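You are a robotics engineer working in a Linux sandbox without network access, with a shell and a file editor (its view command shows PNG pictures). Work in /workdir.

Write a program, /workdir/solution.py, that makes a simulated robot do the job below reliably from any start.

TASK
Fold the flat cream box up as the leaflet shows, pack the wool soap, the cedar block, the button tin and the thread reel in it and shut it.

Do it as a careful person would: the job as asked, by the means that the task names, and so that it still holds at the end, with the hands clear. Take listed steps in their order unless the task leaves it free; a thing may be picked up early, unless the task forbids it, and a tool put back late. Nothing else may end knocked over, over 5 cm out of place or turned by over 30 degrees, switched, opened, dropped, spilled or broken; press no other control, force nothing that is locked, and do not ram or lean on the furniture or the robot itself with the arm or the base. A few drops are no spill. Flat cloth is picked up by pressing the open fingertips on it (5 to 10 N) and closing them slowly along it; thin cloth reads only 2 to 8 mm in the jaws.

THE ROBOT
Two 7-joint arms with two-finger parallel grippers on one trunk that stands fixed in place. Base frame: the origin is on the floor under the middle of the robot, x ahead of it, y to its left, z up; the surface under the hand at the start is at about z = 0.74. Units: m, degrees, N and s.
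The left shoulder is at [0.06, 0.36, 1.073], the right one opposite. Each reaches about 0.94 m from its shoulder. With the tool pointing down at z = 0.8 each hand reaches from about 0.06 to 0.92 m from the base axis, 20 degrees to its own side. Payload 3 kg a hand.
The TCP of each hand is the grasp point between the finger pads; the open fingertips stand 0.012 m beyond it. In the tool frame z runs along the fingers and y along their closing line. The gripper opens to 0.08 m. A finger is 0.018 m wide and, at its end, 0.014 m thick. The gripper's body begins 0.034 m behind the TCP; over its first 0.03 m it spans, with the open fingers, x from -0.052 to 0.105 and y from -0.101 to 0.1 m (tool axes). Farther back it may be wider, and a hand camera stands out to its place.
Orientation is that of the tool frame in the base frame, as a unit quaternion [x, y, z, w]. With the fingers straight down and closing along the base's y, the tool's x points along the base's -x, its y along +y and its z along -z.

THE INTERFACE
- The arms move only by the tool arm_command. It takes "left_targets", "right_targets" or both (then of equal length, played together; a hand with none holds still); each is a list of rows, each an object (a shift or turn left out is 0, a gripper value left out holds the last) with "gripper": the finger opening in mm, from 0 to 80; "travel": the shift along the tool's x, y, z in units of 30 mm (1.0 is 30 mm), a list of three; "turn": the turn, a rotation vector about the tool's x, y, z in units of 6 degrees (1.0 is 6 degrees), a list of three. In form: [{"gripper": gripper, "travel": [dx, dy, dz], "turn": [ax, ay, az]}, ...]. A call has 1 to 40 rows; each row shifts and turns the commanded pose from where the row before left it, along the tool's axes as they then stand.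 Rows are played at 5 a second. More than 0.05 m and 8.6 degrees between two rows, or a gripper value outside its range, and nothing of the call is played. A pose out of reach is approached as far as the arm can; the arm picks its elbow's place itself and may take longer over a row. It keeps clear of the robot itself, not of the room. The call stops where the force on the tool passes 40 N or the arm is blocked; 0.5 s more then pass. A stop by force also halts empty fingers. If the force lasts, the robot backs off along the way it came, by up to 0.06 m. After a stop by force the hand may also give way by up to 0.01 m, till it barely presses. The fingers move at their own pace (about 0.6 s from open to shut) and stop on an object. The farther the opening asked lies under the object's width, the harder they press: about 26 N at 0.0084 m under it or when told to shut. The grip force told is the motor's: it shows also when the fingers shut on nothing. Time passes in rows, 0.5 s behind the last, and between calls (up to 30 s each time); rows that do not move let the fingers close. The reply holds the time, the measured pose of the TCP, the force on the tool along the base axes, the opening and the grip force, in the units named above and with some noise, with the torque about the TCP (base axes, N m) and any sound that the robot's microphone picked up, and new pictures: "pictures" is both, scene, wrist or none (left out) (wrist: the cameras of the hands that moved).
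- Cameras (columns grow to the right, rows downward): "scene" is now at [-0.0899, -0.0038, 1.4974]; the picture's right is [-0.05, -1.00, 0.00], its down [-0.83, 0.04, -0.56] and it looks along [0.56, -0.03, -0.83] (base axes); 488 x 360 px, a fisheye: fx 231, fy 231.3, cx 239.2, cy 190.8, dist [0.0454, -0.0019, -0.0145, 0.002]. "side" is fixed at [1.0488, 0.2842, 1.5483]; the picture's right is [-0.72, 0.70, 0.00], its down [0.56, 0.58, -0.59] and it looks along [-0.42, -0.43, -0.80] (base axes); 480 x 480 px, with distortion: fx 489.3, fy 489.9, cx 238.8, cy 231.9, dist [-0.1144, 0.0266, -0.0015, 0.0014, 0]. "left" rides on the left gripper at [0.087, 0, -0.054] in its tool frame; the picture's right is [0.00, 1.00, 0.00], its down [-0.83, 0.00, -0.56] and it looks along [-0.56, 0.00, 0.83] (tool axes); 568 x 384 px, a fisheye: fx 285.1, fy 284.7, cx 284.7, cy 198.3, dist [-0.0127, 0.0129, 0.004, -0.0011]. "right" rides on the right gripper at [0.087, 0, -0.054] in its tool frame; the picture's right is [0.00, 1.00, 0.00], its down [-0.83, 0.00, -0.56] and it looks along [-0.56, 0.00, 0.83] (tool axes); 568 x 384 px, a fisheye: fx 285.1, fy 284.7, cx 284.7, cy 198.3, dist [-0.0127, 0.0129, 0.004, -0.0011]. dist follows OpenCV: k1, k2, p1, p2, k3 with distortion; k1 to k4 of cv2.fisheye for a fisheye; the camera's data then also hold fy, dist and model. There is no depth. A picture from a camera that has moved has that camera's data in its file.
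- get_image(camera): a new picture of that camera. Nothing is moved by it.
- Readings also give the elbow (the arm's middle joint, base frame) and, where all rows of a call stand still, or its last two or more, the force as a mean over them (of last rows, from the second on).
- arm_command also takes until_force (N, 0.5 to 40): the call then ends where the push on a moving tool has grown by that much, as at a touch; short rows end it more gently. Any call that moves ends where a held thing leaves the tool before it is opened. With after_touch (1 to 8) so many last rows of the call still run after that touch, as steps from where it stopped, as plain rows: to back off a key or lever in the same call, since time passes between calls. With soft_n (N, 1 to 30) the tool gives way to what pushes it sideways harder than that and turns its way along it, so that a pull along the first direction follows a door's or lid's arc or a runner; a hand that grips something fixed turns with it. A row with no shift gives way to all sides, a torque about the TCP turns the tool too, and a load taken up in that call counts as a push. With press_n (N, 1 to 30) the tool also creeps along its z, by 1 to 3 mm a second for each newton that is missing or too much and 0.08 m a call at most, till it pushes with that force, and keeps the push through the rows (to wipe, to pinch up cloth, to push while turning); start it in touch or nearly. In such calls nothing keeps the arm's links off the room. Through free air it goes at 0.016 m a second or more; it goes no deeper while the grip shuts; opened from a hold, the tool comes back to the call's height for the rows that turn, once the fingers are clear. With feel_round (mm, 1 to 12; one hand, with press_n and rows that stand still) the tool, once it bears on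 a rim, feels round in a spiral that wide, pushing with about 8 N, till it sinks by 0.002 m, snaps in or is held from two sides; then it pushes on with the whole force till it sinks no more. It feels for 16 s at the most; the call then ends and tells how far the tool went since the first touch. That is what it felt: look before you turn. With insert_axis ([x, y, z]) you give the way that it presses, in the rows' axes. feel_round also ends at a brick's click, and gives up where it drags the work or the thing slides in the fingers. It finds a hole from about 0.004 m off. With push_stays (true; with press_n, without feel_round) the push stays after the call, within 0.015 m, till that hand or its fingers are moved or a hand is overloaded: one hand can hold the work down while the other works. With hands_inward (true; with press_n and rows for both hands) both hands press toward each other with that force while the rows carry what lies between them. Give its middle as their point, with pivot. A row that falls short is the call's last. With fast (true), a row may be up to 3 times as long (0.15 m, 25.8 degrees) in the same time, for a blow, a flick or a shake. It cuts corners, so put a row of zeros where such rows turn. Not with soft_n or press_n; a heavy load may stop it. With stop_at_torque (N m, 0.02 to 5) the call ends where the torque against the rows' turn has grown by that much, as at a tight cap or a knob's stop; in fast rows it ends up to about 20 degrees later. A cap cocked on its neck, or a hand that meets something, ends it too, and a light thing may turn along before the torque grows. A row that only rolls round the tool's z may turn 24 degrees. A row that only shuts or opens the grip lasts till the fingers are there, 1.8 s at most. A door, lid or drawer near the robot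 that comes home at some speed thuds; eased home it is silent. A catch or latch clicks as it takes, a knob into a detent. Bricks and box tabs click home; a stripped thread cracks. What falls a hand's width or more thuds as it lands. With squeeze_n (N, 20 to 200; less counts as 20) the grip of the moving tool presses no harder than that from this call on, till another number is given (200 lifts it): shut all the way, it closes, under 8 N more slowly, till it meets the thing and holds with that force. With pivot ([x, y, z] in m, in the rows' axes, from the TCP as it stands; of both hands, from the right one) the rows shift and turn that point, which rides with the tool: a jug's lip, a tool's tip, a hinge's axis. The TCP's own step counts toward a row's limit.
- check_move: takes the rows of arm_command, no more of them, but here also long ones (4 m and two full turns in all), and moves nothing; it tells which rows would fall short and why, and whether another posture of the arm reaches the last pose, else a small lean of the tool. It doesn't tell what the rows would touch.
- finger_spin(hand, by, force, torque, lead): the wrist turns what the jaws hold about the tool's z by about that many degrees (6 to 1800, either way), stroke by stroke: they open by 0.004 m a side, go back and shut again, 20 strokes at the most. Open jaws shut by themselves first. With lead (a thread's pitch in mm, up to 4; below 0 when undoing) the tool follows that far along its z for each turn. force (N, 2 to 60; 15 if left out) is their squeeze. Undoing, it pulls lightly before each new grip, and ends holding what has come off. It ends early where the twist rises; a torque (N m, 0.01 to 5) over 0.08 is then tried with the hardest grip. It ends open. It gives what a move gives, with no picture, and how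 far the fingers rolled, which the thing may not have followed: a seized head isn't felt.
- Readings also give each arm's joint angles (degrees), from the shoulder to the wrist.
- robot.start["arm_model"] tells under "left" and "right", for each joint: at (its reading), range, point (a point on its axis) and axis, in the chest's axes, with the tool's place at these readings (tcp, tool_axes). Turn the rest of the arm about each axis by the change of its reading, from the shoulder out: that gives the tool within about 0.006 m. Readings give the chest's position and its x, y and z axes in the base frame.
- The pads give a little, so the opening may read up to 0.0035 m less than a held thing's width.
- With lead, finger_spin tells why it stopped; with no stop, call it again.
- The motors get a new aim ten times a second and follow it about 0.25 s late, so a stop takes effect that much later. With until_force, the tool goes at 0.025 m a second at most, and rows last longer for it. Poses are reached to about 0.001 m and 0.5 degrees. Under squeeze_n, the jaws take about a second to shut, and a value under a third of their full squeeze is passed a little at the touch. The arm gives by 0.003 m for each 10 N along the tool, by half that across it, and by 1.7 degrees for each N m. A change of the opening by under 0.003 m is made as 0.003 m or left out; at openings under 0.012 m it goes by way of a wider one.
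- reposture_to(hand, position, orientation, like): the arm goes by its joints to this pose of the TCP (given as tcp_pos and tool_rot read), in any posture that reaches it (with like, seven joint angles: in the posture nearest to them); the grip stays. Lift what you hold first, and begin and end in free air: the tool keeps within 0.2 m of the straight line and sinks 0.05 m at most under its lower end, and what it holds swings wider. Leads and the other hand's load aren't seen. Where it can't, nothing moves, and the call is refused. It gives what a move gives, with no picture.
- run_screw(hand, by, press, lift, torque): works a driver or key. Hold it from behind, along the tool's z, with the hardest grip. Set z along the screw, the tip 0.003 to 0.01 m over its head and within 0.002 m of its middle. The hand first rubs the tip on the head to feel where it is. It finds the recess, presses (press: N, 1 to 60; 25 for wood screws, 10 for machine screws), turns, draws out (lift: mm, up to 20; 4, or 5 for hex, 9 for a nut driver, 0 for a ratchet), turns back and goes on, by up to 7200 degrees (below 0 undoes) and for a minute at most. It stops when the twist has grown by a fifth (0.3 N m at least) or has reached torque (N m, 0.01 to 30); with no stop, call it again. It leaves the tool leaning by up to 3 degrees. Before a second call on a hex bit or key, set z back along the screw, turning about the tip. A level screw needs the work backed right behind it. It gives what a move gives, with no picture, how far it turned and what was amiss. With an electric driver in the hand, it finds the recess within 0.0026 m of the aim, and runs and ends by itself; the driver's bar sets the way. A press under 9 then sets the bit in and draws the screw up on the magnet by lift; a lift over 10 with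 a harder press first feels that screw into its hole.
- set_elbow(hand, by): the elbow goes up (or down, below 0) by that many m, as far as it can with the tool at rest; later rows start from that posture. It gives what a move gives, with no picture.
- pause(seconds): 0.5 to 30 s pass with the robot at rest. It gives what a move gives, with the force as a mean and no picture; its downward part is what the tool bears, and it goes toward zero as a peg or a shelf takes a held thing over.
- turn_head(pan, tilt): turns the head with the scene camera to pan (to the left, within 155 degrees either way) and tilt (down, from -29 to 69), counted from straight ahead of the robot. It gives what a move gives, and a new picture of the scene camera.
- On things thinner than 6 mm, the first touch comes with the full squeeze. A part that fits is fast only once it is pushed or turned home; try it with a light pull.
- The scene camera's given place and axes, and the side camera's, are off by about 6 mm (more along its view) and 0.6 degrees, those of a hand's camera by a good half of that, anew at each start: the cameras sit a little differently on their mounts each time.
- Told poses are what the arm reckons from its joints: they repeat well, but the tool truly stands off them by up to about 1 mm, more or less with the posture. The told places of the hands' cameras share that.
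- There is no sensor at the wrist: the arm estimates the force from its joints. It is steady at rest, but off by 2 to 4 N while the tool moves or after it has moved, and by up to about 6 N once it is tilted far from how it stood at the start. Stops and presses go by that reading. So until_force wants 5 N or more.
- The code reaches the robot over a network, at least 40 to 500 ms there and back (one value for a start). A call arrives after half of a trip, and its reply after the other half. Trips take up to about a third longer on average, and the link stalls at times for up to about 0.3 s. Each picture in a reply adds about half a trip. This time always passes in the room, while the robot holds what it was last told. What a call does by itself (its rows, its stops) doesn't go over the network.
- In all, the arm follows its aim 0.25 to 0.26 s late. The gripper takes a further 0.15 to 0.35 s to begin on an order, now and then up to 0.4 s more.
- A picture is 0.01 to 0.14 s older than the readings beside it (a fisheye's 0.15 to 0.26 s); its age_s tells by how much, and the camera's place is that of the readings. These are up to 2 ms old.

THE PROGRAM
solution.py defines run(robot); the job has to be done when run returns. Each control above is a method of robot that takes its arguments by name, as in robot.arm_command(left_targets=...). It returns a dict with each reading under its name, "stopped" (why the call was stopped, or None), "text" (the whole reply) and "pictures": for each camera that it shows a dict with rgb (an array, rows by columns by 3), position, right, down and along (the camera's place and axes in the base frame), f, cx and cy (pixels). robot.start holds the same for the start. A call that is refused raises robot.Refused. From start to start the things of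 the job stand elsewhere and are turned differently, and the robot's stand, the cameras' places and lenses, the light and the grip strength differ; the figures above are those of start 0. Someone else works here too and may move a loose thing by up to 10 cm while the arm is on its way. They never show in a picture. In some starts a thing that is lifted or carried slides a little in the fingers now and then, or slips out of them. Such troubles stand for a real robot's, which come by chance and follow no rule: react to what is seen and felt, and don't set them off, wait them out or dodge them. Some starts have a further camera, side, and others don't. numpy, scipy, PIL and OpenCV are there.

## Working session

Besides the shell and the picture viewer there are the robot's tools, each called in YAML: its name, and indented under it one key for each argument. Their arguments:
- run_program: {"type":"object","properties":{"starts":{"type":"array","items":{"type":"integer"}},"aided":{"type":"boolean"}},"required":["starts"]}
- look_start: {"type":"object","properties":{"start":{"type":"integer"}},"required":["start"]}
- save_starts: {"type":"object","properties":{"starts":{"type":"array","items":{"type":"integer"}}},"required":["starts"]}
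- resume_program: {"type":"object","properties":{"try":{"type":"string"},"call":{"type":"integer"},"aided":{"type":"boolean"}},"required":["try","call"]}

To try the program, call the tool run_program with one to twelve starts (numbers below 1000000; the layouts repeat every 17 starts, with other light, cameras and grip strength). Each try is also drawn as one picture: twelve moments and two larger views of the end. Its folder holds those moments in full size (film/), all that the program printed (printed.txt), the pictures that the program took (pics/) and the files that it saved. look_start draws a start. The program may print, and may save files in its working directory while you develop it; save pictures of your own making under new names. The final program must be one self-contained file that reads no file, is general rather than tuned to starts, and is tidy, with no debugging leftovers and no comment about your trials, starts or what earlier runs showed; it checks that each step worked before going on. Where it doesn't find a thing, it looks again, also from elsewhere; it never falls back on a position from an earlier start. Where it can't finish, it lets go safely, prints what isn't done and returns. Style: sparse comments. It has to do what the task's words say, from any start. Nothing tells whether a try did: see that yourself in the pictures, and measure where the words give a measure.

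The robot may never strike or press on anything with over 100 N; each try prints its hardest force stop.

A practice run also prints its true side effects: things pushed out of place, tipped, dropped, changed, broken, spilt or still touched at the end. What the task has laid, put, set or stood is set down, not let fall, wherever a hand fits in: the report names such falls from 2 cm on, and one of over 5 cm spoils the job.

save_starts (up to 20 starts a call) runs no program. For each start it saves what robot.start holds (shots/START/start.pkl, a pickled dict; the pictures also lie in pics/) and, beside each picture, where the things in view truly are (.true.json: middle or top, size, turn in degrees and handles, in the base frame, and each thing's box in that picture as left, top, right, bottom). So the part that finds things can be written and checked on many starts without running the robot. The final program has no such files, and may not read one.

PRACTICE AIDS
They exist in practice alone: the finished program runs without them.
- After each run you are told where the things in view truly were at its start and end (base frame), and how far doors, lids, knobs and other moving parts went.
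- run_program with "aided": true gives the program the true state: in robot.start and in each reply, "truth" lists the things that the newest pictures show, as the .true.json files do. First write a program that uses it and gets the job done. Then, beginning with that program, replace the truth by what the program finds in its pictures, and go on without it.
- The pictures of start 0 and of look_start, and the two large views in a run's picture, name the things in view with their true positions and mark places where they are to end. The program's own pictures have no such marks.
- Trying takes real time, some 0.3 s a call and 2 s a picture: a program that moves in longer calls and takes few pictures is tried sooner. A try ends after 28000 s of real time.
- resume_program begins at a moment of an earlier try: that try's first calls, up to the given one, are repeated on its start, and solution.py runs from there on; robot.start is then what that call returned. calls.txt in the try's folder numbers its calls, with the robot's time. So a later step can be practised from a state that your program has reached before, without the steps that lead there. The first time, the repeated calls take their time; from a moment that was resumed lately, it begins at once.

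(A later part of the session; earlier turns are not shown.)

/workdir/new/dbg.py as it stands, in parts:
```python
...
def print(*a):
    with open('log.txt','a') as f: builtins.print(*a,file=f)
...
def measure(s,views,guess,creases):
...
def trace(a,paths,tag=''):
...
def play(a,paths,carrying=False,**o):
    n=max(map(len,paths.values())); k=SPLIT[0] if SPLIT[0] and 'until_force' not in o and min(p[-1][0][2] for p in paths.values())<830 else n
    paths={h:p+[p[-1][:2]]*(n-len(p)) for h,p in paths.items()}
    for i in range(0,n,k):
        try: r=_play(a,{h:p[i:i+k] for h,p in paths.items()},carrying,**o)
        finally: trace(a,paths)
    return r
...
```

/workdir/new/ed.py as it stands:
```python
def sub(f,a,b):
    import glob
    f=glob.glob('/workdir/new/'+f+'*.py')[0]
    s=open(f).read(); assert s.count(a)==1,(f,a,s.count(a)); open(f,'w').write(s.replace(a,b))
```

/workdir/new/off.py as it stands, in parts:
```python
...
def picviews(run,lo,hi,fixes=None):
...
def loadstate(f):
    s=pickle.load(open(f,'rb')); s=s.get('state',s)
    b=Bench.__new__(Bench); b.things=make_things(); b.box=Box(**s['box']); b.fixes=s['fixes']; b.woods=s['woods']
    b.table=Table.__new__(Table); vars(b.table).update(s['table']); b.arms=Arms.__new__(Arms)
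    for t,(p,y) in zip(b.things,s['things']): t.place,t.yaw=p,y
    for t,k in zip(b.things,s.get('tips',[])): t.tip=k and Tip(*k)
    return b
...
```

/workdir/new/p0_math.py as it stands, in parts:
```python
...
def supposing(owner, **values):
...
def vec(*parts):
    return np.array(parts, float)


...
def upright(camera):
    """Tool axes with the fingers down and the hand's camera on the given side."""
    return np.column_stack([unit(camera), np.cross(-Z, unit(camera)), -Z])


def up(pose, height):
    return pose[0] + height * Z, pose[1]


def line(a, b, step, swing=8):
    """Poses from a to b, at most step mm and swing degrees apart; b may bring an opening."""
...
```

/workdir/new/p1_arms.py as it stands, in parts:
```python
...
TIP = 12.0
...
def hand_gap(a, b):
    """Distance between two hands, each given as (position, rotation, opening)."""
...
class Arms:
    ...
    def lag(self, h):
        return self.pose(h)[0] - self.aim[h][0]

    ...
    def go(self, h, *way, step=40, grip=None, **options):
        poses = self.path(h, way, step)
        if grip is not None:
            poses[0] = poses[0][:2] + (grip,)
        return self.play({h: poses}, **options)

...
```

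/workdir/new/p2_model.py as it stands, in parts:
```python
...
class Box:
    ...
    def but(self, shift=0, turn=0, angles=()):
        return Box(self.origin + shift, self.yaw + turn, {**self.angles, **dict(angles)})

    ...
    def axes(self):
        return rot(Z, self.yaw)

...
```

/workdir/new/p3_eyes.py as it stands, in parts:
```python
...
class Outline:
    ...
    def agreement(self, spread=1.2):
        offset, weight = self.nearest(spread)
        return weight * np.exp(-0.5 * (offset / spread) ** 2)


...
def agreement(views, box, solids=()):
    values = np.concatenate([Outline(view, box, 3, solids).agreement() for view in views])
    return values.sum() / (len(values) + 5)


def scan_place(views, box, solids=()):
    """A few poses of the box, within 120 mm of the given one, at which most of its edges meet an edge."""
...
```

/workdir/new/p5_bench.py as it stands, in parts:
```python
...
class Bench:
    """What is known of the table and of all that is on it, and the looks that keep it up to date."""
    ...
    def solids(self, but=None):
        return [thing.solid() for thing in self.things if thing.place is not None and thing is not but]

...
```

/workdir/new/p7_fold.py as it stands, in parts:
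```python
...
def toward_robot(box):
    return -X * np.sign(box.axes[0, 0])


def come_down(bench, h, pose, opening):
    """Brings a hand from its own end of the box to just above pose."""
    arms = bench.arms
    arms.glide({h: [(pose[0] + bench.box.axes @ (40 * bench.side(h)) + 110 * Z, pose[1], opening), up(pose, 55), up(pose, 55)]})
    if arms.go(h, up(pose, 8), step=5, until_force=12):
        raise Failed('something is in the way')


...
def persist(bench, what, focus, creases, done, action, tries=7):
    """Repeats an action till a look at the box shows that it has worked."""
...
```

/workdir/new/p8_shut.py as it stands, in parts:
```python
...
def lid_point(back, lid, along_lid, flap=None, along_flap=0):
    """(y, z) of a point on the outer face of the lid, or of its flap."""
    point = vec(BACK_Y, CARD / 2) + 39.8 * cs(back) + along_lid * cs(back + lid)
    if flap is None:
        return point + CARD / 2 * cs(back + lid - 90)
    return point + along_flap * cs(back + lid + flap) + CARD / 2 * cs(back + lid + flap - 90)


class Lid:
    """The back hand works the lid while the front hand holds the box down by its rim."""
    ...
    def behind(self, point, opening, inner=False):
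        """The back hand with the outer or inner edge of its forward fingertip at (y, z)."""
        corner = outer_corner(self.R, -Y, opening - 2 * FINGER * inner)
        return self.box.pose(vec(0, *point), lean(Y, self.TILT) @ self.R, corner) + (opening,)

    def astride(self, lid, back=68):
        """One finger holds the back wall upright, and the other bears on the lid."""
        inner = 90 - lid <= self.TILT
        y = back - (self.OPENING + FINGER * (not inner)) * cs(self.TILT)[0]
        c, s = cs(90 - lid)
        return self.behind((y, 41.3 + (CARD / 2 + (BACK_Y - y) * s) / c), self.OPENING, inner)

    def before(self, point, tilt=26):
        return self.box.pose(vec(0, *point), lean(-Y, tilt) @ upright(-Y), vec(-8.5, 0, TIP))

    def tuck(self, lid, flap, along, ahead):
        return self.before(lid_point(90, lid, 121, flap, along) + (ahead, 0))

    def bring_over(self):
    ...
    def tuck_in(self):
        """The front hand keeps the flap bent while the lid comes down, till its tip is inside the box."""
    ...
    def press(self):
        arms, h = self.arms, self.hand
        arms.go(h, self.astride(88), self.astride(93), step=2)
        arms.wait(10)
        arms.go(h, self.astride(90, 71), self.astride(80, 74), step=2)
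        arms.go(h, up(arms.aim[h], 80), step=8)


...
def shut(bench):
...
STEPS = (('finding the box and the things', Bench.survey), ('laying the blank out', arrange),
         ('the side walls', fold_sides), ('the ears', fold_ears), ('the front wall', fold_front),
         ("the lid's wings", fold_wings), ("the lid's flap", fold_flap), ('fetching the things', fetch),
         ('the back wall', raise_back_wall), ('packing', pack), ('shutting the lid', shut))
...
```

```bash
cd /workdir/runs/150_start135; cat log.txt; sed -E 's/ o[0-9.]+ l[0-9]+ e-[0-9]+ j[^|]*/ /' trace.txt | sed -n '7,28p'
```

```text
   STOP 641 stopped in row 3 (right hand): the force on the tool passed its limit at 40 N (the readings are from after the
shut: stopped in row 3 (right hand): the force on the tool passed its limit at 40 N (the readings are from after the stop); the commanded pose is now the measured one
  look 654 ag=0.49 at [583.7 122.1 741.3] 184.1 err [ 0.7 -6.9] 0.1 back=61(52) lid=50(53) flap=33(57) Lwing=98(92)
  look 654 ag=0.65 at [583.3 128.1 741.3] 184.2 err [ 0.3 -0.9] 0.2 back=56(52) lid=50(53) flap=33(57) Lwing=98(92)
  look 654 ag=0.47 at [584.  118.5 741.3] 184.1 err [  1.  -10.5] 0.1 back=59(52) lid=55(53) flap=33(57) Lwing=98(92)
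  look 654 ag=0.66 at [583.3 128.1 741.3] 184.1 err [ 0.3 -0.9] 0.1 back=54(52) lid=57(53) flap=33(57) Lwing=98(92)
## shut1 call 654 t 1067.5
615 1027 come_down<hold L[-0.3 -58.6 56.1] lag[-0.3 1.4 0.6] F[1 0 1] g70 | [0.8 -0.6] 0 Lwing=95 flap=38
617 1029 hold<bring_over L[-0.5 -59 46.6] lag[-1.6 0.1 5.2] F[2 -1 15] g70 | [0.8 -0.6] 0 flap=38 TIP[36.6 169.3]
619 1031 bring_over<action l F[2 -1 15] R[0.7 113 235.2] lag[0.1 0 -0.1] F[1 2 1] g80 | [-0.2 -0.5] 0 flap=38 TIP[36.6 169.3]
621 1032 bring_over<action l F[2 -1 15] R[1.1 77 249.5] lag[0.3 0.3 0.1] F[1 2 -0] g80 | [-0.2 -0.5] 0 flap=38 TIP[36.6 169.3]
623 1034 bring_over<action l F[2 -1 15] R[0.1 50 259.5] lag[-0.2 0.1 -0.4] F[1 0 1] g80 | [-0.2 -0.5] 0 flap=38 TIP[36.6 169.3]
625 1036 bring_over<action l F[2 -1 15] R[0.4 77.4 196.8] lag[0.4 0.3 0.1] F[1 1 2] g0 | [-0.2 -0.5] 0 Lwing=95 flap=38
627 1039 bring_over<action l F[1 0 15] R[-0.6 26.5 85.4] lag[-0.7 -0.2 -0.4] F[1 2 1] g0 | [-0.2 -0.5] 0 back=76 Lwing=95 lid=64 flap=38 TIP[-46.9 120.8]
629 1042 bring_over<action l F[2 -1 15] R[-0.4 44.7 63.7] lag[-0.4 0 -0.9] F[2 -1 3] g60 | [-0.2 -0.5] 0 back=80 Lwing=94 lid=66 flap=38 TIP[-57.9 106.6]
631 1044 bring_over<action l F[1 -1 14] R[-0.2 44.4 56.6] lag[-0.1 0.3 3.9] F[5 2 14] g60 | [-0.2 -0.5] 0 back=82 Lwing=93 lid=69 flap=38 TIP[-64.2 96.6]
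633 1046 tuck_in<action L[-0.8 -97.2 96.7] lag[-0.8 0.3 0.7] F[2 0 -0] g70 r F[4 1 13] | [-0.2 -0.5] 0 back=82 Lwing=93 lid=69 flap=38 TIP[-64.1 96.6]
635 1049 tuck_in<action L[-0.9 -51.6 82.2] lag[-0.9 -1.7 0.5] F[2 -5 2] g70 r F[5 3 13] | [-0.2 -0.5] 0 back=82 Lwing=92 lid=69 flap=93 TIP[-48.1 73.2]
637 1051 tuck_in<action L[-0.7 -53.2 73.5] lag[-0.7 -0.6 0.8] F[2 -3 1] g70 R[-0.7 44.2 56.1] lag[-0.6 2 7.3] F[7 6 20] g60 | [-0.2 -0.5] 0 back=82 Lwing=92 lid=69 flap=100 TIP[-45.2 70.4]
639 1052 tuck_in<action L[-0.4 -55.4 64.8] lag[-0.3 -0.4 1.3] F[1 -2 1] g70 R[-1.1 43.9 55.7] lag[-1.1 1.7 12.4] F[11 6 30] g59 | [-1.2 -0.5] 0 back=82 Lwing=92 lid=70 flap=102 TIP[-44.9 68.7]
641 1054 tuck_in<action L[-0.9 -56.8 56.7] lag[0 0 0] F[1 -2 -1] g70 R[-2.4 45.3 55.8] lag[0 0 0] F[3 1 5] g60 | [-2.2 -0.4] 0 back=82 Lwing=92 lid=69 flap=85 TIP[-52.9 73.8]
643 1056 ease_off<attempt L[-0.7 -56.7 57.2] lag[0.1 0.1 0.5] F[3 -2 -0] g80 R[-2.4 46.4 55.8] lag[0 1.2 -0.1] F[2 1 2] g76 | [-1.5 -4.5] 0 back=82 Lwing=92 lid=68 flap=86 TIP[-50.2 77.7]
645 1057 ease_off<attempt L[-0.8 -56.4 61.5] lag[-0.1 0.3 0.3] F[2 -1 -1] g80 R[-2.4 46.3 58.5] lag[0 -0.1 -1.3] F[2 1 2] g76 | [-1.6 -6.5] 0 back=80 Lwing=92 lid=67 flap=87 TIP[-47.9 81.9]
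647 1060 fly<look L[-0.5 -55.4 211.6] lag[0.3 1.3 0.8] F[1 0 -0] g80 R[-2.2 45.3 210.1] lag[0.2 -1.1 -1 ] F[2 -1 0] g76 
648 1062 fly<look L[0.3 -59.3 219.6] lag[0.4 0.7 0 ] F[0 1 -1] g80 R[0 75.4 212.9] lag[0.5 -2.1 -0.7] F[1 1 1] g80 
649 1064 fly<look L[0.3 -59.3 219.6] lag[0.4 0.7 0 ] F[0 1 -1] g80 R[0.8 107.1 216.4] lag[0.4 -1.7 0 ] F[2 0 -1] g80 
650 1065 fly<look L[0.2 -59.4 219.5] lag[0.3 0.6 -0.1] F[0 1 -1] g80 R[0.3 130.2 219 ] lag[0.1 -2.1 0.3] F[2 -1 -0] g80 
651 1066 fly<look L[0.3 -59.4 219.5] lag[0.4 0.6 -0.1] F[0 1 -1] g80 R[0.5 138.3 219.6] lag[0.5 -1.7 0 ] F[1 -1 1] g80 
652 1068 reposture_to left [0.1931, 0.3778, 1.371] [-40.0, 13.5, 60.3, 125.1, -15.4, 49.2, -56.1]
```

```bash
cd /workdir/new; mkdir -p v3 && cp p[0-9]_*.py v3/; python3 - <<'E'
from ed import sub
sub('p8','''    def astride(self, lid, back=68):''','''    def astride(self, lid, back=68, opening=OPENING):''')
sub('p8','''s) / c), self.OPENING, inner)''','''s) / c), opening, inner)''')
sub('p8','''        if lid < 60:
''','''        if back + lid < 145:
''')
sub('p8','''            arms.go(h, *[self.behind(lid_point(90, max(angle, lid), min(along, radius)), self.OPENING)
                         for angle, radius in self.OVER], step=12)
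        else:
            come_down(self.bench, h, self.astride(lid - 4, 76), self.OPENING)
        arms.go(h, self.astride(max(lid, 58), 71), self.astride(max(lid, 63), 70), step=5)
''','''            arms.go(h, *[self.behind(lid_point(90, np.clip(lid, angle, 54), min(along, radius)), 80)
                         for angle, radius in self.OVER], step=12)
            arms.go(h, *[self.astride(63, 70, opening) for opening in (80, 75, 70, 65, 60, 60, 60)], step=5)
        else:
            come_down(self.bench, h, self.astride(self.angle - 2, 77), self.OPENING)
            arms.go(h, self.astride(max(self.angle, 60), 77), self.astride(max(self.angle + 3, 63), 70), step=5)
''')
sub('p8','''        self.R = upright(toward_robot(self.box))
''','''        self.R = upright(toward_robot(self.box))
        self.angle = self.box.angles['back wall'] + self.box.angles['lid'] - 90
''')
sub('p8','''        start = max(60, self.box.angles['lid'] - 3)
''','''        start = max(60, self.angle)
''')
sub('p8','''self.before((-90, 220 - 2 * start), 28), step=12)
        arms.go(holder, *[self.tuck(start, flap, along, ahead)
                          for flap, ahead in ((40, 0), (55, 0), (70, 0), (85, 1), (95, 2), (100, 3.5))], step=6)''','''self.before((-90, 232 - 2 * start), 28), step=12)
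        arms.go(holder, *[self.tuck(start, flap, along, ahead)
                          for flap, ahead in ((0, 0), (40, 0), (55, 0), (70, 0), (85, 1), (95, 2), (100, 3.5))], step=6)''')
sub('p8','''                arms.play({h: line(arms.aim[h], self.astride(lid + lead), 1.5),
                           holder: line(arms.aim[holder], self.tuck(lid, 100, along, 4), 3)})''','''                give = np.clip((arms.lag(h) - arms.lag(holder)) @ self.box.axes @ Y, 3.5, 8)
                arms.play({h: line(arms.aim[h], self.astride(lid + lead), 1.5),
                           holder: line(arms.aim[holder], self.tuck(lid, 100, along, give), 3)})''')
sub('p8','''        lid = Lid(bench)
        lid.bring_over()
        if bench.box.angles['back wall'] + bench.box.angles['lid'] < 171:
            lid.tuck_in()
        lid.press()

    persist(bench, 'shutting the lid', 40, {'back wall': (0, 87), 'lid': (0, 96)},
            lambda angles: angles['back wall'] > 82 and angles['back wall'] + angles['lid'] > 177, action, 4)
''','''        lid = Lid(bench)
        lid.bring_over()
        if lid.angle < 81:
            lid.tuck_in()
        lid.press()

    with supposing(bench, likely=(SHUT, SPRUNG, {})):
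        persist(bench, 'shutting the lid', 40, {'back wall': (0, 87), 'lid': (0, 96), 'flap': (24, 90)},
                lambda angles: angles['back wall'] > 82 and angles['back wall'] + angles['lid'] > 177, action)
''')
sub('p2','''

class Panel:''','''SHUT = {'back wall': 87, 'lid': 93, 'flap': 87}
SPRUNG = {'back wall': 52, 'lid': 50, 'flap': 50}


class Panel:''')
sub('p2',"""89.5}
SHUT""","""89.5}
SHUT""")
sub('p5','''    may_brush_lid = False
''','''    may_brush_lid = False
    likely = ({},)  # the sets of crease angles that a look begins with
''')
sub('p5','''            for shift in (0, -7, 7):
                yield self.box.but(shift * self.box.axes[:, 1])
            yield from scan_place(views, self.box, self.solids())
''','''            for shift, angles in itertools.product((0, -7, 7), self.likely):
                yield self.box.but(shift * self.box.axes[:, 1], angles=angles)
            for angles in self.likely:
                yield from scan_place(views, self.box.but(angles=angles), self.solids())
''')
E
cat > t1.py <<'E'
from off import *
b=loadstate('/workdir/runs/147_start135/state_536.pkl'); L=Lid(b)
for start in (60,70,80):
    print(start,[round(hand_gap(L.astride(start+3,70),p+(70,))) for p in (L.before((-90,232-2*start),28),L.tuck(start,0,18,0),L.tuck(start,40,18,0),L.tuck(start,100,18,8))])
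C={'back wall': (0, 87), 'lid': (0, 96), 'flap': (24, 90)}
for n in (626,639,658,689,720):
    views,_=picviews('147_start135',n,n+1,b.fixes)
    for a in (SHUT,SPRUNG,{}):
        f=b.measure(views,b.box.but(angles=a),C)
        print(n,round(agreement(views,f,b.solids()),2),f.origin,round(f.yaw,1),[round(f.angles[k]) for k in C])
E
python3 t1.py
```

```text
60 [69, 33, 31, 10]
70 [66, 38, 35, 10]
80 [62, 39, 35, 15]
626 0.44 [581.4 122.3 741.3] 184.2 [87, 93, 59]
626 0.76 [581.4 122.4 741.3] 184.1 [54, 53, 31]
626 0.44 [581.4 122.3 741.3] 184.2 [87, 93, 59]
639 0.47 [581.3 122.1 741.3] 184.1 [87, 93, 58]
639 0.79 [581.2 122.2 741.3] 184.1 [54, 54, 32]
639 0.47 [581.3 122.1 741.3] 184.1 [87, 93, 58]
658 0.45 [581.1 122.1 741.3] 184.1 [79, 91, 59]
658 0.74 [581.3 122.3 741.3] 184.2 [54, 53, 31]
658 0.64 [581.2 122.3 741.3] 184.3 [59, 45, 41]
689 0.54 [581.5 123.5 741.3] 184.6 [79, 17, 86]
689 0.67 [581.7 123.5 741.3] 184.8 [54, 52, 52]
689 0.42 [581.3 123.3 741.3] 184.5 [72, 99, 51]
720 0.41 [583.8 118.1 741.3] 184.8 [82, 89, 44]
720 0.64 [584.4 124.7 741.3] 185.4 [54, 53, 29]
720 0.37 [583.  121.  741.3] 182.8 [83, 21, 54]
```

```bash
cd /workdir/new; cat > extra.py <<'E'
def shut1(b):
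    PICS[0]=('scene',); SPLIT[0]=0
    b.box=b.box.but(b.box.axes@vec(*OFF))
    _l=Bench.look
    def look(s,*a):
        PICS[0]=None; r=_l(s,*a); PICS[0]=('scene',); return r
    Bench.look=look
    shut(b)
STAGES=[s for _,s in STEPS]+[shut1]
OFF=(0,0,0)
E
cat > tr <<'E'
#!/bin/bash
d=$(ls -dt /workdir/runs/*/ | head -1); cat $d/log.txt | cut -c1-170; sed -E 's/ o[0-9.]+ l[0-9]+ e-[0-9]+ j[^|]*/ /; s/<action//; s/ g[0-9]+//g' $d/trace.txt | grep -E "${1:-TIP}" | grep -v -E "ease_off|come_down" | head -${2:-16}
E
chmod +x tr; ./bld 147_start135 602 shut1 shut1
```

```text
(no output)
```

resume_program:
  try: "147_start135"
  call: 602
  aided: true

```text
start 135: the program ran to its end; ended at 1088 s after 62 calls; force stops 0; side effects: none; picture: runs/151_start135/film.png
truly, at the start (base frame, m): flat cream box middle [0.567, 0.008, 0.741], turned -179.0 degrees; wool soap middle [0.74, 0.134, 0.749], turned 75.0 degrees; flat cream box inside top [0.567, 0.006, 0.743], turned -179.0 degrees; cedar block middle [0.742, -0.042, 0.749], turned -28.0 degrees; button tin middle [0.409, 0.18, 0.749], turned 114.0 degrees; thread reel middle [0.373, -0.077, 0.75], turned -69.0 degrees; flat cream box left lid wing middle [0.662, -0.16, 0.741], turned to 0.0 degrees (shut 90.0, open 0.0); box leaflet middle [0.586, -0.394, 0.873], turned 169.0 degrees; flat cream box lid middle [0.571, -0.159, 0.741], turned to -0.0 degrees (shut 90.0, open 0.0); flat cream box lid flap middle [0.573, -0.236, 0.741], turned to 0.0 degrees (shut 90.0, open 0.0); flat cream box left back ear middle [0.67, -0.075, 0.741], turned to 0.0 degrees (shut 90.0, open 0.0); flat cream box back wall middle [0.569, -0.079, 0.741], turned to -0.0 degrees (shut 90.0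, open 0.0); flat cream box right lid wing middle [0.48, -0.164, 0.741], turned to 0.0 degrees (shut 90.0, open 0.0); flat cream box left side middle [0.668, 0.01, 0.741], turned to 0.0 degrees (shut 90.0, open 0.0); flat cream box inner wall middle [0.564, 0.139, 0.741], turned to 0.0 degrees (shut 90.0, open 0.0); flat cream box wall top middle [0.565, 0.117, 0.741], turned to -0.0 degrees (shut 90.0, open 0.0)
truly, at the end (base frame, m): flat cream box middle [0.583, 0.124, 0.741], turned -176.0 degrees; wool soap middle [0.547, 0.128, 0.752], turned 5.0 degrees; flat cream box inside top [0.583, 0.122, 0.743], turned -176.0 degrees; cedar block middle [0.618, 0.136, 0.752], turned 4.0 degrees; button tin middle [0.617, 0.09, 0.752], turned 118.0 degrees; thread reel middle [0.553, 0.086, 0.753], turned -65.0 degrees; flat cream box wall top middle [0.578, 0.187, 0.781], turned to 80.5 degrees (shut 90.0, open 0.0); flat cream box lid middle [0.583, 0.117, 0.78], turned to 93.5 degrees (shut 90.0, open 0.0); flat cream box lid flap middle [0.579, 0.179, 0.765], turned to 85.7 degrees (shut 90.0, open 0.0); flat cream box inner wall middle [0.578, 0.183, 0.762], turned to 98.3 degrees (shut 90.0, open 0.0); flat cream box front wall middle [0.578, 0.19, 0.761], turned to 89.3 degrees (shut 90.0, open 0.0); flat cream box back wall middle [0.587, 0.056, 0.761], turned to 86.8 degrees (shut 90.0, open 0.0); flat cream box left lid wing middle [0.659, 0.124, 0.766], turned to 92.4 degrees (shut 90.0, open 0.0); flat cream box right back ear middle [0.528, 0.056, 0.76], turned to 89.3 degrees (shut 90.0, open 0.0); flat cream box right side middle [0.502, 0.118, 0.761], turned to 91.3 degrees (shut 90.0, open 0.0); flat cream box left side middle [0.664, 0.129, 0.761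], turned to 89.0 degrees (shut 90.0, open 0.0)
truly, parts that move: flat cream box left lid wing turns from 90 (shut) to 0 (open) degrees: 0 at the start, 0 to 95.3 on the way, 92.4 at the end; flat cream box lid turns from 90 (shut) to 0 (open) degrees: -0 at the start, -0 to 93.5 on the way, 93.5 at the end; flat cream box lid flap turns from 90 (shut) to 0 (open) degrees: 0 at the start, 0 to 109.5 on the way, 85.7 at the end; flat cream box left back ear turns from 90 (shut) to 0 (open) degrees: 0 at the start, 0 to 89.4 on the way, 89.4 at the end; flat cream box back wall turns from 90 (shut) to 0 (open) degrees: -0 at the start, -0 to 86.8 on the way, 86.8 at the end; flat cream box right lid wing turns from 90 (shut) to 0 (open) degrees: 0 at the start, 0 to 95.2 on the way, 94.8 at the end; flat cream box left side turns from 90 (shut) to 0 (open) degrees: 0 at the start, 0 to 89 on the way, 89 at the end; flat cream box inner wall turns from 90 (shut) to 0 (open) degrees: 0 at the start, 0 to 98.3 on the way, 98.3 at the end
```

```bash
cd /workdir/new; ./tr; ./bld 147_start135 536 shut1 shut1
```

```text
  look 664 ag=0.78 at [583.2 123.1 741.3] 184.2 err [ 0.2 -0.9] 0.2 back=89(87) lid=92(94) flap=62(86) Lwing=98(92)
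## shut1 call 664 t 1087.3
617 1029 hold<bring_over L[-0.5 -59.6 46.5] lag[-1.5 -0.5 5.1] F[2 -1 16] | [-0.2 -0.5] 0 flap=38 TIP[36.6 169.3]
619 1031 bring_over l F[2 -1 16] R[1.3 113 234.5] lag[0.7 -0.1 -0.8] F[-1 1 -1] | [-0.2 -0.5] 0 flap=38 TIP[36.6 169.3]
621 1032 bring_over l F[2 0 15] R[0.8 76.8 249.4] lag[-0.1 0 0.1] F[2 0 -1] | [-0.2 -0.5] 0 flap=38 TIP[36.9 169.3]
623 1034 bring_over l F[2 0 15] R[0.3 50.7 259.8] lag[0 0.8 -0.1] F[0 1 -1] | [-0.2 -0.5] 0 flap=38 TIP[36.9 169.3]
627 1039 bring_over l F[2 0 16] R[-0.3 26.7 85.5] lag[-0.3 0 -0.4] F[1 2 0] | [-0.2 -0.5] 0 back=76 Lwing=95 lid=64 flap=38 TIP[-46.8 120.8]
629 1041 bring_over l F[2 -1 15] R[0 53.5 59.7] lag[-0.1 0.2 0.1] F[1 -1 2] | [-0.2 -0.5] 0 back=79 Lwing=94 lid=66 flap=38 TIP[-56.6 108.4]
631 1044 bring_over l F[2 -1 16] R[-0.4 44.7 52.5] lag[-0.4 0.7 -0.3] F[1 2 0] | [-0.2 -0.5] 0 back=85 Lwing=92 lid=68 flap=38 TIP[-68.6 90.5]
633 1047 tuck_in L[-0.8 -97.8 107.8] lag[-0.7 -0.3 -0.2] F[1 1 -0] | [-0.3 -2.5] 0 back=83 Lwing=92 lid=70 flap=38 TIP[-66.3 92 ]
635 1050 tuck_in L[-1.7 -53.1 82.2] lag[-1.6 -3.2 0.5] F[2 -6 2] | [-1.1 0.5] 0 back=83 Lwing=92 lid=70 flap=85 TIP[-53.3 71 ]
637 1052 tuck_in L[-1.6 -53.6 73.6] lag[-1.5 -3.2 0.9] F[1 -5 2] R[-1.6 45.8 50.7] lag[-1.5 3.7 1.9] F[1 8 3] | [-1.1 0.5] 0 back=83 Lwing=92 lid=72 flap=99 TIP[-48.3 62.6]
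639 1054 tuck_in L[-0.8 -53.7 63.5] lag[-0.7 -1.5 0 ] F[2 -4 1] R[-1.6 45.1 47 ] lag[-1.6 3.1 3.7] F[1 7 10] | [-1.1 0.5] 0 back=84 Lwing=92 lid=75 flap=110 TIP[-44.2 55 ]
641 1055 tuck_in L[-1.4 -57.8 55.6] lag[-1.3 -2 -0.6] F[2 -4 0] R[-1.3 44.1 41.6] lag[-1.2 2 2.6] F[1 5 8] | [-1.1 0.5] 0 back=85 Lwing=92 lid=79 flap=104 TIP[-48.6 44.5]
643 1056 tuck_in L[-1.1 -59.3 50.1] lag[-1 -2.2 -0.8] F[2 -4 1] R[-1.7 43.7 39.3] lag[-1.7 1.7 3.5] F[0 5 7] | [-1.1 0.5] 0 back=85 Lwing=92 lid=81 flap=103 TIP[-49.6 39.1]
645 1058 tuck_in L[-0.9 -60.1 47.2] lag[-0.9 -2.2 -0.4] F[1 -4 1] R[-1.7 43.4 36.2] lag[-1.7 1.4 3.6] F[1 5 8] | [-1.1 0.5] 0 back=86 Lwing=92 lid=84 flap=102 TIP[-50 32.9]
647 1061 tuck_in L[-0.6 -92.2 57.3] lag[-0.6 0.1 -0.5] F[1 2 0] | [-1.3 -1.5] 0 back=86 Lwing=92 lid=85 flap=90 TIP[-56.4 29.6]
649 1063 press R[-0.2 41.3 26.8] lag[-0.2 -0.7 1.6] F[2 0 6] | [-1.3 -1.5] 0 back=87 Lwing=92 lid=93 flap=86 TIP[-55.8 11.8]
```

resume_program:
  try: "147_start135"
  call: 536
  aided: true

```text
start 135: the program ran to its end; ended at 967 s after 62 calls; force stops 0; side effects: none; picture: runs/152_start135/film.png
truly, at the start (base frame, m): flat cream box middle [0.567, 0.008, 0.741], turned -179.0 degrees; wool soap middle [0.74, 0.134, 0.749], turned 75.0 degrees; flat cream box inside top [0.567, 0.006, 0.743], turned -179.0 degrees; cedar block middle [0.742, -0.042, 0.749], turned -28.0 degrees; button tin middle [0.409, 0.18, 0.749], turned 114.0 degrees; thread reel middle [0.373, -0.077, 0.75], turned -69.0 degrees; flat cream box left lid wing middle [0.662, -0.16, 0.741], turned to 0.0 degrees (shut 90.0, open 0.0); box leaflet middle [0.586, -0.394, 0.873], turned 169.0 degrees; flat cream box lid middle [0.571, -0.159, 0.741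], turned to -0.0 degrees (shut 90.0, open 0.0); flat cream box lid flap middle [0.573, -0.236, 0.741], turned to 0.0 degrees (shut 90.0, open 0.0); flat cream box left back ear middle [0.67, -0.075, 0.741], turned to 0.0 degrees (shut 90.0, open 0.0); flat cream box back wall middle [0.569, -0.079, 0.741], turned to -0.0 degrees (shut 90.0, open 0.0); flat cream box right lid wing middle [0.48, -0.164, 0.741], turned to 0.0 degrees (shut 90.0, open 0.0); flat cream box left side middle [0.668, 0.01, 0.741], turned to 0.0 degrees (shut 90.0, open 0.0); flat cream box inner wall middle [0.564, 0.139, 0.741], turned to 0.0 degrees (shut 90.0, open 0.0); flat cream box wall top middle [0.565, 0.117, 0.741], turned to -0.0 degrees (shut 90.0, open 0.0)
truly, at the end (base frame, m): flat cream box middle [0.582, 0.122, 0.741], turned -176.0 degrees; wool soap middle [0.546, 0.127, 0.752], turned 4.0 degrees; flat cream box inside top [0.582, 0.12, 0.743], turned -176.0 degrees; cedar block middle [0.617, 0.135, 0.752], turned 4.0 degrees; button tin middle [0.616, 0.09, 0.752], turned 118.0 degrees; thread reel middle [0.552, 0.085, 0.753], turned -65.0 degrees; flat cream box wall top middle [0.577, 0.185, 0.781], turned to 80.5 degrees (shut 90.0, open 0.0); flat cream box lid flap middle [0.578, 0.177, 0.769], turned to 87.2 degrees (shut 90.0, open 0.0); flat cream box lid middle [0.582, 0.115, 0.782], turned to 91.7 degrees (shut 90.0, open 0.0); flat cream box inner wall middle [0.578, 0.182, 0.762], turned to 98.3 degrees (shut 90.0, open 0.0); flat cream box front wall middle [0.577, 0.189, 0.761], turned to 89.3 degrees (shut 90.0, open 0.0); flat cream box back wall middle [0.587, 0.054, 0.761], turned to 86.6 degrees (shut 90.0, open 0.0); flat cream box left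 lid wing middle [0.658, 0.123, 0.768], turned to 95.9 degrees (shut 90.0, open 0.0); flat cream box right lid wing middle [0.507, 0.112, 0.768], turned to 95.6 degrees (shut 90.0, open 0.0); flat cream box right back ear middle [0.528, 0.055, 0.76], turned to 89.3 degrees (shut 90.0, open 0.0); flat cream box left back ear middle [0.646, 0.063, 0.761], turned to 89.2 degrees (shut 90.0, open 0.0)
truly, parts that move: flat cream box left lid wing turns from 90 (shut) to 0 (open) degrees: 0 at the start, 0 to 96.7 on the way, 95.9 at the end; flat cream box lid turns from 90 (shut) to 0 (open) degrees: -0 at the start, -0 to 91.7 on the way, 91.7 at the end; flat cream box lid flap turns from 90 (shut) to 0 (open) degrees: 0 at the start, 0 to 107.7 on the way, 87.2 at the end; flat cream box left back ear turns from 90 (shut) to 0 (open) degrees: 0 at the start, 0 to 90.1 on the way, 89.2 at the end; flat cream box back wall turns from 90 (shut) to 0 (open) degrees: -0 at the start, -0 to 90.7 on the way, 86.6 at the end; flat cream box right lid wing turns from 90 (shut) to 0 (open) degrees: 0 at the start, 0 to 96.3 on the way, 95.6 at the end; flat cream box left side turns from 90 (shut) to 0 (open) degrees: 0 at the start, 0 to 88.3 on the way, 88.3 at the end; flat cream box inner wall turns from 90 (shut) to 0 (open) degrees: 0 at the start, 0 to 98.4 on the way, 98.3 at the end
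```

```bash
cd /workdir/new; ./tr
```

```text
  look 598 ag=0.72 at [581.8 121.4 741.3] 184.3 err [-0.2 -0.6] 0.3 back=88(87) lid=92(92) flap=58(87)
## shut1 call 598 t 966.7
563 921 bring_over l F[2 2 15] R[0.6 53.6 60.6] lag[0.6 0.3 1 ] F[2 0 4] | [-0.2 0 ] 0 back=91 lid=52 TIP[-59.7 111.2]
565 924 bring_over l F[2 2 15] R[0.1 44.7 53.9] lag[0 0.8 1.1] F[1 3 0] | [-0.3 -1 ] 0 back=91 lid=59 TIP[-68.2 93.3]
567 926 tuck_in L[-0.5 -97.5 108 ] lag[-0.5 0 0.1] F[0 1 -0] | [-0.3 -1 ] 0 back=91 lid=59 TIP[-67.9 94 ]
569 930 tuck_in L[-1 -53.1 82.1] lag[-1 -3.1 0.5] F[1 -5 2] | [-1 3.1] 0 back=87 lid=65 flap=88 TIP[-54.8 72.2]
571 932 tuck_in L[-1.5 -52.9 72.7] lag[-1.5 -2.5 0 ] F[2 -4 2] R[-1.4 45.2 52.3] lag[-1.4 3.2 3.4] F[1 5 5] | [-1 3.1] 0 back=89 lid=64 flap=106 TIP[-48.3 65.6]
573 933 tuck_in L[-0.7 -55.6 63.4] lag[-0.7 -2.2 -0.1] F[2 -3 0] R[-1.5 44.8 46.9] lag[-1.5 2.8 3.5] F[2 4 8] | [-1 3.1] 0 back=90 lid=68 flap=108 TIP[-49.4 56.1]
575 935 tuck_in L[-0.6 -57.6 56.2] lag[-0.6 -2.1 0 ] F[2 -2 -0] R[-1.1 45.1 42.7] lag[-1.1 3 3.6] F[3 4 7] | [-1 3.1] 0 back=90 lid=72 flap=106 TIP[-51 47.5]
577 936 tuck_in L[0 -58.4 50.3] lag[0 -2.3 -0.6] F[1 -3 0] R[-1.1 45.3 39.7] lag[-1 3.2 3.8] F[1 6 7] | [-1 3.1] 0 back=89 lid=77 flap=104 TIP[-51.3 41.1]
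579 938 tuck_in L[-1 -58.8 47.3] lag[-1 -2.6 -0.3] F[1 -3 -1] R[-1.3 45.6 37 ] lag[-1.2 3.6 4.3] F[4 7 8] | [-1 3.1] 0 back=87 lid=82 flap=102 TIP[-51.1 34 ]
581 940 tuck_in L[0.1 -92.7 57.5] lag[0.1 -0.4 -0.3] F[1 1 1] | [-0.3 -1 ] 0 back=86 lid=84 flap=90 TIP[-56.5 32.3]
583 942 press R[-0.2 41.4 28.4] lag[-0.2 -0.5 3.2] F[1 -1 5] | [-0.3 -2 ] 0 back=86 lid=91 flap=88 TIP[-56 16.3]
586 955 press R[-0.2 48.7 36.9] lag[-0.2 0.7 1.2] F[2 0 0] | [-0.3 -1 ] 0 back=87 lid=92 flap=87 TIP[-55.9 14.3]
588 958 press R[0.3 48.4 116.7] lag[0.3 0.4 1 ] F[1 0 -0] | [-0.3 -1 ] 0 back=87 lid=92 flap=87 TIP[-55.9 14.3]
```

```bash
cd /workdir/new; python3 - <<'E'
from ed import sub
sub('p8','''        arms.go(h, self.astride(88), self.astride(93), step=2)
''','''        arms.go(h, self.astride(88), self.astride(93), step=2)
        arms.go(h, up(self.astride(91.5), -min(arms.lag(h)[2], 5)))
''')
E
sed -i 's/^OFF=.*/OFF=(2,-3,1.2)/' extra.py; ./bld 147_start135 536 shut1 shut1
```

```text
(no output)
```

resume_program:
  try: "147_start135"
  call: 536
  aided: true

```text
start 135: the program ran to its end; ended at 1152 s after 196 calls; force stops 1, the hardest at 40 N; side effects: none; picture: runs/153_start135/film.png
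truly, at the start (base frame, m): flat cream box middle [0.567, 0.008, 0.741], turned -179.0 degrees; wool soap middle [0.74, 0.134, 0.749], turned 75.0 degrees; flat cream box inside top [0.567, 0.006, 0.743], turned -179.0 degrees; cedar block middle [0.742, -0.042, 0.749], turned -28.0 degrees; button tin middle [0.409, 0.18, 0.749], turned 114.0 degrees; thread reel middle [0.373, -0.077, 0.75], turned -69.0 degrees; flat cream box left lid wing middle [0.662, -0.16, 0.741], turned to 0.0 degrees (shut 90.0, open 0.0); box leaflet middle [0.586, -0.394, 0.873], turned 169.0 degrees; flat cream box lid middle [0.571, -0.159, 0.741], turned to -0.0 degrees (shut 90.0, open 0.0); flat cream box lid flap middle [0.573, -0.236, 0.741], turned to 0.0 degrees (shut 90.0, open 0.0); flat cream box left back ear middle [0.67, -0.075, 0.741], turned to 0.0 degrees (shut 90.0, open 0.0); flat cream box back wall middle [0.569, -0.079, 0.741], turned to -0.0 degrees (shut 90.0, open 0.0); flat cream box right lid wing middle [0.48, -0.164, 0.741], turned to 0.0 degrees (shut 90.0, open 0.0); flat cream box left side middle [0.668, 0.01, 0.741], turned to 0.0 degrees (shut 90.0, open 0.0); flat cream box inner wall middle [0.564, 0.139, 0.741], turned to 0.0 degrees (shut 90.0, open 0.0); flat cream box wall top middle [0.565, 0.117, 0.741], turned to -0.0 degrees (shut 90.0, open 0.0)
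truly, at the end (base frame, m): flat cream box middle [0.576, 0.187, 0.741], turned -176.0 degrees; wool soap middle [0.54, 0.193, 0.752], turned 5.0 degrees; flat cream box inside top [0.576, 0.186, 0.743], turned -176.0 degrees; cedar block middle [0.611, 0.201, 0.752], turned 5.0 degrees; button tin middle [0.61, 0.156, 0.752], turned 118.0 degrees; thread reel middle [0.547, 0.151, 0.753], turned -65.0 degrees; box leaflet middle [0.586, -0.394, 0.873], turned 169.0 degrees; flat cream box lid flap middle [0.59, 0.0, 0.864], turned to 48.9 degrees (shut 90.0, open 0.0); flat cream box wall top middle [0.572, 0.251, 0.781], turned to 80.5 degrees (shut 90.0, open 0.0); flat cream box left lid wing middle [0.661, 0.058, 0.82], turned to 96.7 degrees (shut 90.0, open 0.0); flat cream box right lid wing middle [0.511, 0.047, 0.82], turned to 96.3 degrees (shut 90.0, open 0.0); flat cream box inner wall middle [0.572, 0.247, 0.762], turned to 98.3 degrees (shut 90.0, open 0.0); flat cream box lid middle [0.586, 0.045, 0.808], turned to 2.2 degrees (shut 90.0, open 0.0); flat cream box front wall middle [0.571, 0.254, 0.761], turned to 89.3 degrees (shut 90.0, open 0.0); flat cream box left side middle [0.658, 0.193, 0.761], turned to 88.3 degrees (shut 90.0, open 0.0); flat cream box right side middle [0.495, 0.182, 0.761], turned to 91.3 degrees (shut 90.0, open 0.0)
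truly, parts that move: flat cream box left lid wing turns from 90 (shut) to 0 (open) degrees: 0 at the start, 0 to 96.7 on the way, 96.7 at the end; flat cream box lid turns from 90 (shut) to 0 (open) degrees: -0 at the start, -0 to 9.5 on the way, 2.2 at the end; flat cream box lid flap turns from 90 (shut) to 0 (open) degrees: 0 at the start, 0 to 49 on the way, 48.9 at the end; flat cream box left back ear turns from 90 (shut) to 0 (open) degrees: 0 at the start, 0 to 88.5 on the way, 88.4 at the end; flat cream box back wall turns from 90 (shut) to 0 (open) degrees: -0 at the start, -0 to 87.1 on the way, 39.8 at the end; flat cream box right lid wing turns from 90 (shut) to 0 (open) degrees: 0 at the start, 0 to 96.3 on the way, 96.3 at the end; flat cream box left side turns from 90 (shut) to 0 (open) degrees: 0 at the start, 0 to 88.3 on the way, 88.3 at the end; flat cream box inner wall turns from 90 (shut) to 0 (open) degrees: 0 at the start, 0 to 98.4 on the way, 98.3 at the end
```

```bash
cd /workdir/new; ./tr "TIP" 11 | sed -E 's/ lag\[[^]]*\]//g'; sed -i 's/^OFF=.*/OFF=(-2,3,-1.2)/' extra.py; ./bld 147_start135 536 shut1 shut1
```

```text
shutting the lid: the rim is not under the fingers
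  look 564 ag=0.65 at [581.7 121.4 742.5] 183.8 err [-0.3  0.4] -0.2 back=88(35) lid=92(2) flap=58(44)
  look 564 ag=0.60 at [581.6 121.3 742.5] 183.8 err [-0.4  0.3] -0.2 back=5(35) lid=49(2) flap=30(44)
  look 564 ag=0.70 at [581.6 121.3 742.5] 183.9 err [-0.4  0.3] -0.1 back=35(35) lid=2(2) flap=47(44)
   STOP 589 stopped in row 5 (left hand): the force on the tool passed its limit at 40 N (the readings are from after the 
shutting the lid: stopped in row 5 (left hand): the force on the tool passed its limit at 40 N (the readings are from after the stop); the commanded pose is now the measu
  look 602 ag=0.37 at [581.1 120.9 742.5] 184.5 err [  5.1 -66.1] 0.5 back=82 lid=95(2) flap=60(49)
  look 602 ag=0.36 at [581.  121.5 742.5] 184.3 err [  5.  -65.5] 0.3 back=33 lid=30(2) flap=52(49)
  look 602 ag=0.33 at [580.6 122.1 742.5] 184.0 err [  4.6 -64.9] -0.0 back=56 lid=1(2) flap=40(49)
  look 602 ag=0.35 at [580.  127.1 742.5] 183.3 err [  4.  -59.9] -0.7 back=88 lid=92(2) flap=68(49)
  look 602 ag=0.29 at [580.3 127.8 742.5] 184.3 err [  4.3 -59.2] 0.3 back=30 lid=52(2) flap=55(49)
  look 602 ag=0.31 at [580.2 127.7 742.5] 184.1 err [  4.2 -59.3] 0.1 back=57 lid=13(2) flap=67(49)
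  look 602 ag=0.39 at [581.3 114.7 742.5] 184.0 err [  5.3 -72.3] -0.0 back=91 lid=86(2) flap=62(49)
  look 602 ag=0.35 at [581.6 114.5 742.5] 184.4 err [  5.6 -72.5] 0.4 back=39 lid=26(2) flap=30(49)
  look 602 ag=0.36 at [580.9 114.2 742.5] 183.8 err [  4.9 -72.8] -0.2 back=60 lid=3(2) flap=86(49)
  look 602 ag=0.62 at [576.1 186.6 742.5] 184.2 err [ 0.1 -0.4] 0.2 back=84 lid=93(2) flap=88(49)
  look 602 ag=0.60 at [576.9 176.7 742.5] 184.2 err [  0.9 -10.3] 0.2 back=80 lid=97(2) flap=28(49)
  look 602 ag=0.49 at [575.3 196.6 742.5] 184.7 err [-0.7  9.6] 0.7 back=87 lid=93(2) flap=88(49)
  look 602 ag=0.57 at [575.9 186.7 742.5] 184.3 err [-0.1 -0.3] 0.3 back=15 lid=44(2) flap=91(49)
  look 602 ag=0.47 at [576.7 176.7 742.5] 184.1 err [  0.7 -10.3] 0.1 back=6 lid=59(2) flap=85(49)
  look 602 ag=0.35 at [568.  186.  742.5] 184.3 err [-8. -1.] 0.3 back=19 lid=41(2) flap=43(49)
  look 602 ag=0.70 at [576.  186.7 742.5] 184.3 err [-0.  -0.3] 0.3 back=40 lid=3(2) flap=47(49)
  look 607 ag=0.62 at [576.  187.  742.5] 184.4 err [ 0. -0.] 0.4 back=87(40) lid=93(2) flap=87(49)
  look 607 ag=0.42 at [575.7 187.5 742.5] 184.3 err [-0.3  0.5] 0.3 back=52(40) lid=50(2)
  look 607 ag=0.65 at [575.9 187.6 742.5] 184.5 err [-0.1  0.6] 0.5
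  look 607 ag=0.62 at [576.  187.  742.5] 184.4 err [0. 0.] 0.4 back=87(40) lid=93(2) flap=87(49)
  look 607 ag=0.42 at [575.7 187.6 742.5] 184.3 err [-0.3  0.6] 0.3 back=52(40) lid=50(2)
  look 607 ag=0.66 at [575.9 187.6 742.5] 184.5 err [-0.1  0.6] 0.5
  look 607 ag=0.51 at [576.3 184.1 742.5] 184.4 err [ 0.3 -2.9] 0.4 back=87(40) lid=93(2) flap=87(49)
  look 607 ag=0.26 at [575.9 183.5 742.5] 184.1 err [-0.1 -3.5] 0.1 back=52(40) lid=50(2)
  look 607 ag=0.53 at [576.2 185.2 742.5] 184.3 err [ 0.2 -1.8] 0.3
  look 607 ag=0.62 at [576.  187.  742.5] 184.4 err [ 0. -0.] 0.4 back=87(40) lid=93(2) flap=87(49)
  look 607 ag=0.52 at [575.9 190.6 742.5] 184.6 err [-0.1  3.6] 0.6 back=87(40) lid=93(2) flap=87(49)
  look 607 ag=0.44 at [576.9 176.8 742.5] 184.6 err [  0.9 -10.2] 0.6 back=87(40) lid=93(2) flap=87(49)
  look 607 ag=0.42 at [575.7 187.5 742.5] 184.3 err [-0.3  0.5] 0.3 back=52(40) lid=50(2)
  look 607 ag=0.26 at [576.4 177.8 742.5] 184.2 err [ 0.4 -9.2] 0.2 back=52(40) lid=50(2)
  look 607 ag=0.24 at [587.  188.3 742.5] 184.4 err [11.   1.3] 0.4 back=52(40) lid=50(2)
  look 607 ag=0.65 at [575.9 187.6 742.5] 184.5 err [-0.1  0.6] 0.5
  look 607 ag=0.41 at [576.7 177.8 742.5] 184.0 err [ 0.7 -9.2] 0.0
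  look 607 ag=0.65 at [575.9 187.6 742.5] 184.5 err [-0.1  0.6] 0.5
  INSPECT 618 wool soap [35. -8.] -0 None e[ 0. -0.] z12 tilt 0
  look 623 ag=0.64 at [576.2 186.9 742.5] 184.3 err [ 0.2 -0.1] 0.3 back=87(40) lid=93(2) flap=87(49)
  look 623 ag=0.43 at [575.9 187.4 742.5] 184.3 err [-0.1  0.4] 0.3 back=52(40) lid=50(2)
  look 623 ag=0.70 at [576.  187.5 742.5] 184.4 err [0.  0.5] 0.4
  INSPECT 634 cedar block [-36. -13.] 1 [ 90. 150.  16.] e[-0.  2.] z12 tilt 0
  look 640 ag=0.63 at [577.5 185.5 742.5] 184.2 err [ 1.5 -1.5] 0.2 back=87(40) lid=93(2) flap=87(49)
  look 640 ag=0.42 at [577.5 186.  742.5] 184.1 err [ 1.5 -1. ] 0.1 back=52(40) lid=50(2)
  look 640 ag=0.65 at [577.3 186.5 742.5] 184.2 err [ 1.3 -0.5] 0.2
  look 640 ag=0.54 at [577.2 189.6 742.5] 184.2 err [1.2 2.6] 0.2 back=87(40) lid=93(2) flap=87(49)
  look 640 ag=0.32 at [576.7 196.1 742.5] 184.3 err [0.7 9.1] 0.3 back=52(40) lid=50(2)
  look 640 ag=0.65 at [577.2 186.8 742.5] 184.2 err [ 1.2 -0.2] 0.2
  look 640 ag=0.63 at [577.5 185.5 742.5] 184.2 err [ 1.5 -1.5] 0.2 back=87(40) lid=93(2) flap=87(49)
  look 640 ag=0.42 at [577.5 186.  742.5] 184.1 err [ 1.5 -1. ] 0.1 back=52(40) lid=50(2)
  look 640 ag=0.65 at [577.3 186.1 742.5] 184.2 err [ 1.3 -0.9] 0.2
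  look 640 ag=0.63 at [577.5 185.5 742.5] 184.2 err [ 1.5 -1.5] 0.2 back=87(40) lid=93(2) flap=87(49)
  look 640 ag=0.49 at [577.  192.3 742.5] 184.3 err [1.  5.3] 0.3 back=87(40) lid=93(2) flap=87(49)
  look 640 ag=0.49 at [578.5 172.  742.5] 184.2 err [  2.5 -15. ] 0.2 back=87(40) lid=93(2) flap=87(49)
  look 640 ag=0.42 at [577.5 186.  742.5] 184.1 err [ 1.5 -1. ] 0.1 back=52(40) lid=50(2)
  look 640 ag=0.33 at [579.4 160.8 742.5] 184.3 err [  3.4 -26.2] 0.3 back=52(40) lid=50(2)
  look 640 ag=0.34 at [578.5 172.  742.5] 184.3 err [  2.5 -15. ] 0.3 back=52(40) lid=50(2)
  look 640 ag=0.65 at [577.3 186.5 742.5] 184.2 err [ 1.3 -0.5] 0.2
  look 640 ag=0.39 at [577.9 177.9 742.5] 184.0 err [ 1.9 -9.1] -0.0
  look 640 ag=0.65 at [577.3 186.5 742.5] 184.2 err [ 1.3 -0.5] 0.2
  INSPECT 651 button tin [-31.  34.] -4 None e[ 1. -1.] z12 tilt 0
  look 657 ag=0.61 at [576.3 186.4 742.5] 184.4 err [ 0.3 -0.6] 0.4 back=87(40) lid=93(2) flap=87(49)
  look 657 ag=0.42 at [576.  186.9 742.5] 184.3 err [-0.  -0.1] 0.3 back=52(40) lid=50(2)
  look 657 ag=0.66 at [576.1 187.4 742.5] 184.4 err [0.1 0.4] 0.4
  INSPECT 668 thread reel [35. 34.] -4 None e[-3. -1.] z13 tilt 0
clearing the way: there is no way to move the wool soap
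clearing the way: there is no way to move the wool soap
clearing the way: there is no way to move the wool soap
clearing the way: there is no way to move the wool soap
clearing the way: there is no way to move the wool soap
clearing the way: there is no way to move the wool soap
clearing the way: there is no way to move the wool soap
clearing the way: there is no way to move the wool soap
clearing the way: there is no way to move the wool soap
clearing the way: there is no way to move the wool soap
clearing the way: there is no way to move the wool soap
clearing the way: there is no way to move the wool soap
clearing the way: there is no way to move the wool soap
clearing the way: there is no way to move the wool soap
clearing the way: there is no way to move the wool soap
clearing the way: there is no way to move the wool soap
<run_path>.Failed: the things could not be moved out of the way ['drive', 'shut1', 'shut', 'persist', 'clear_way']
```

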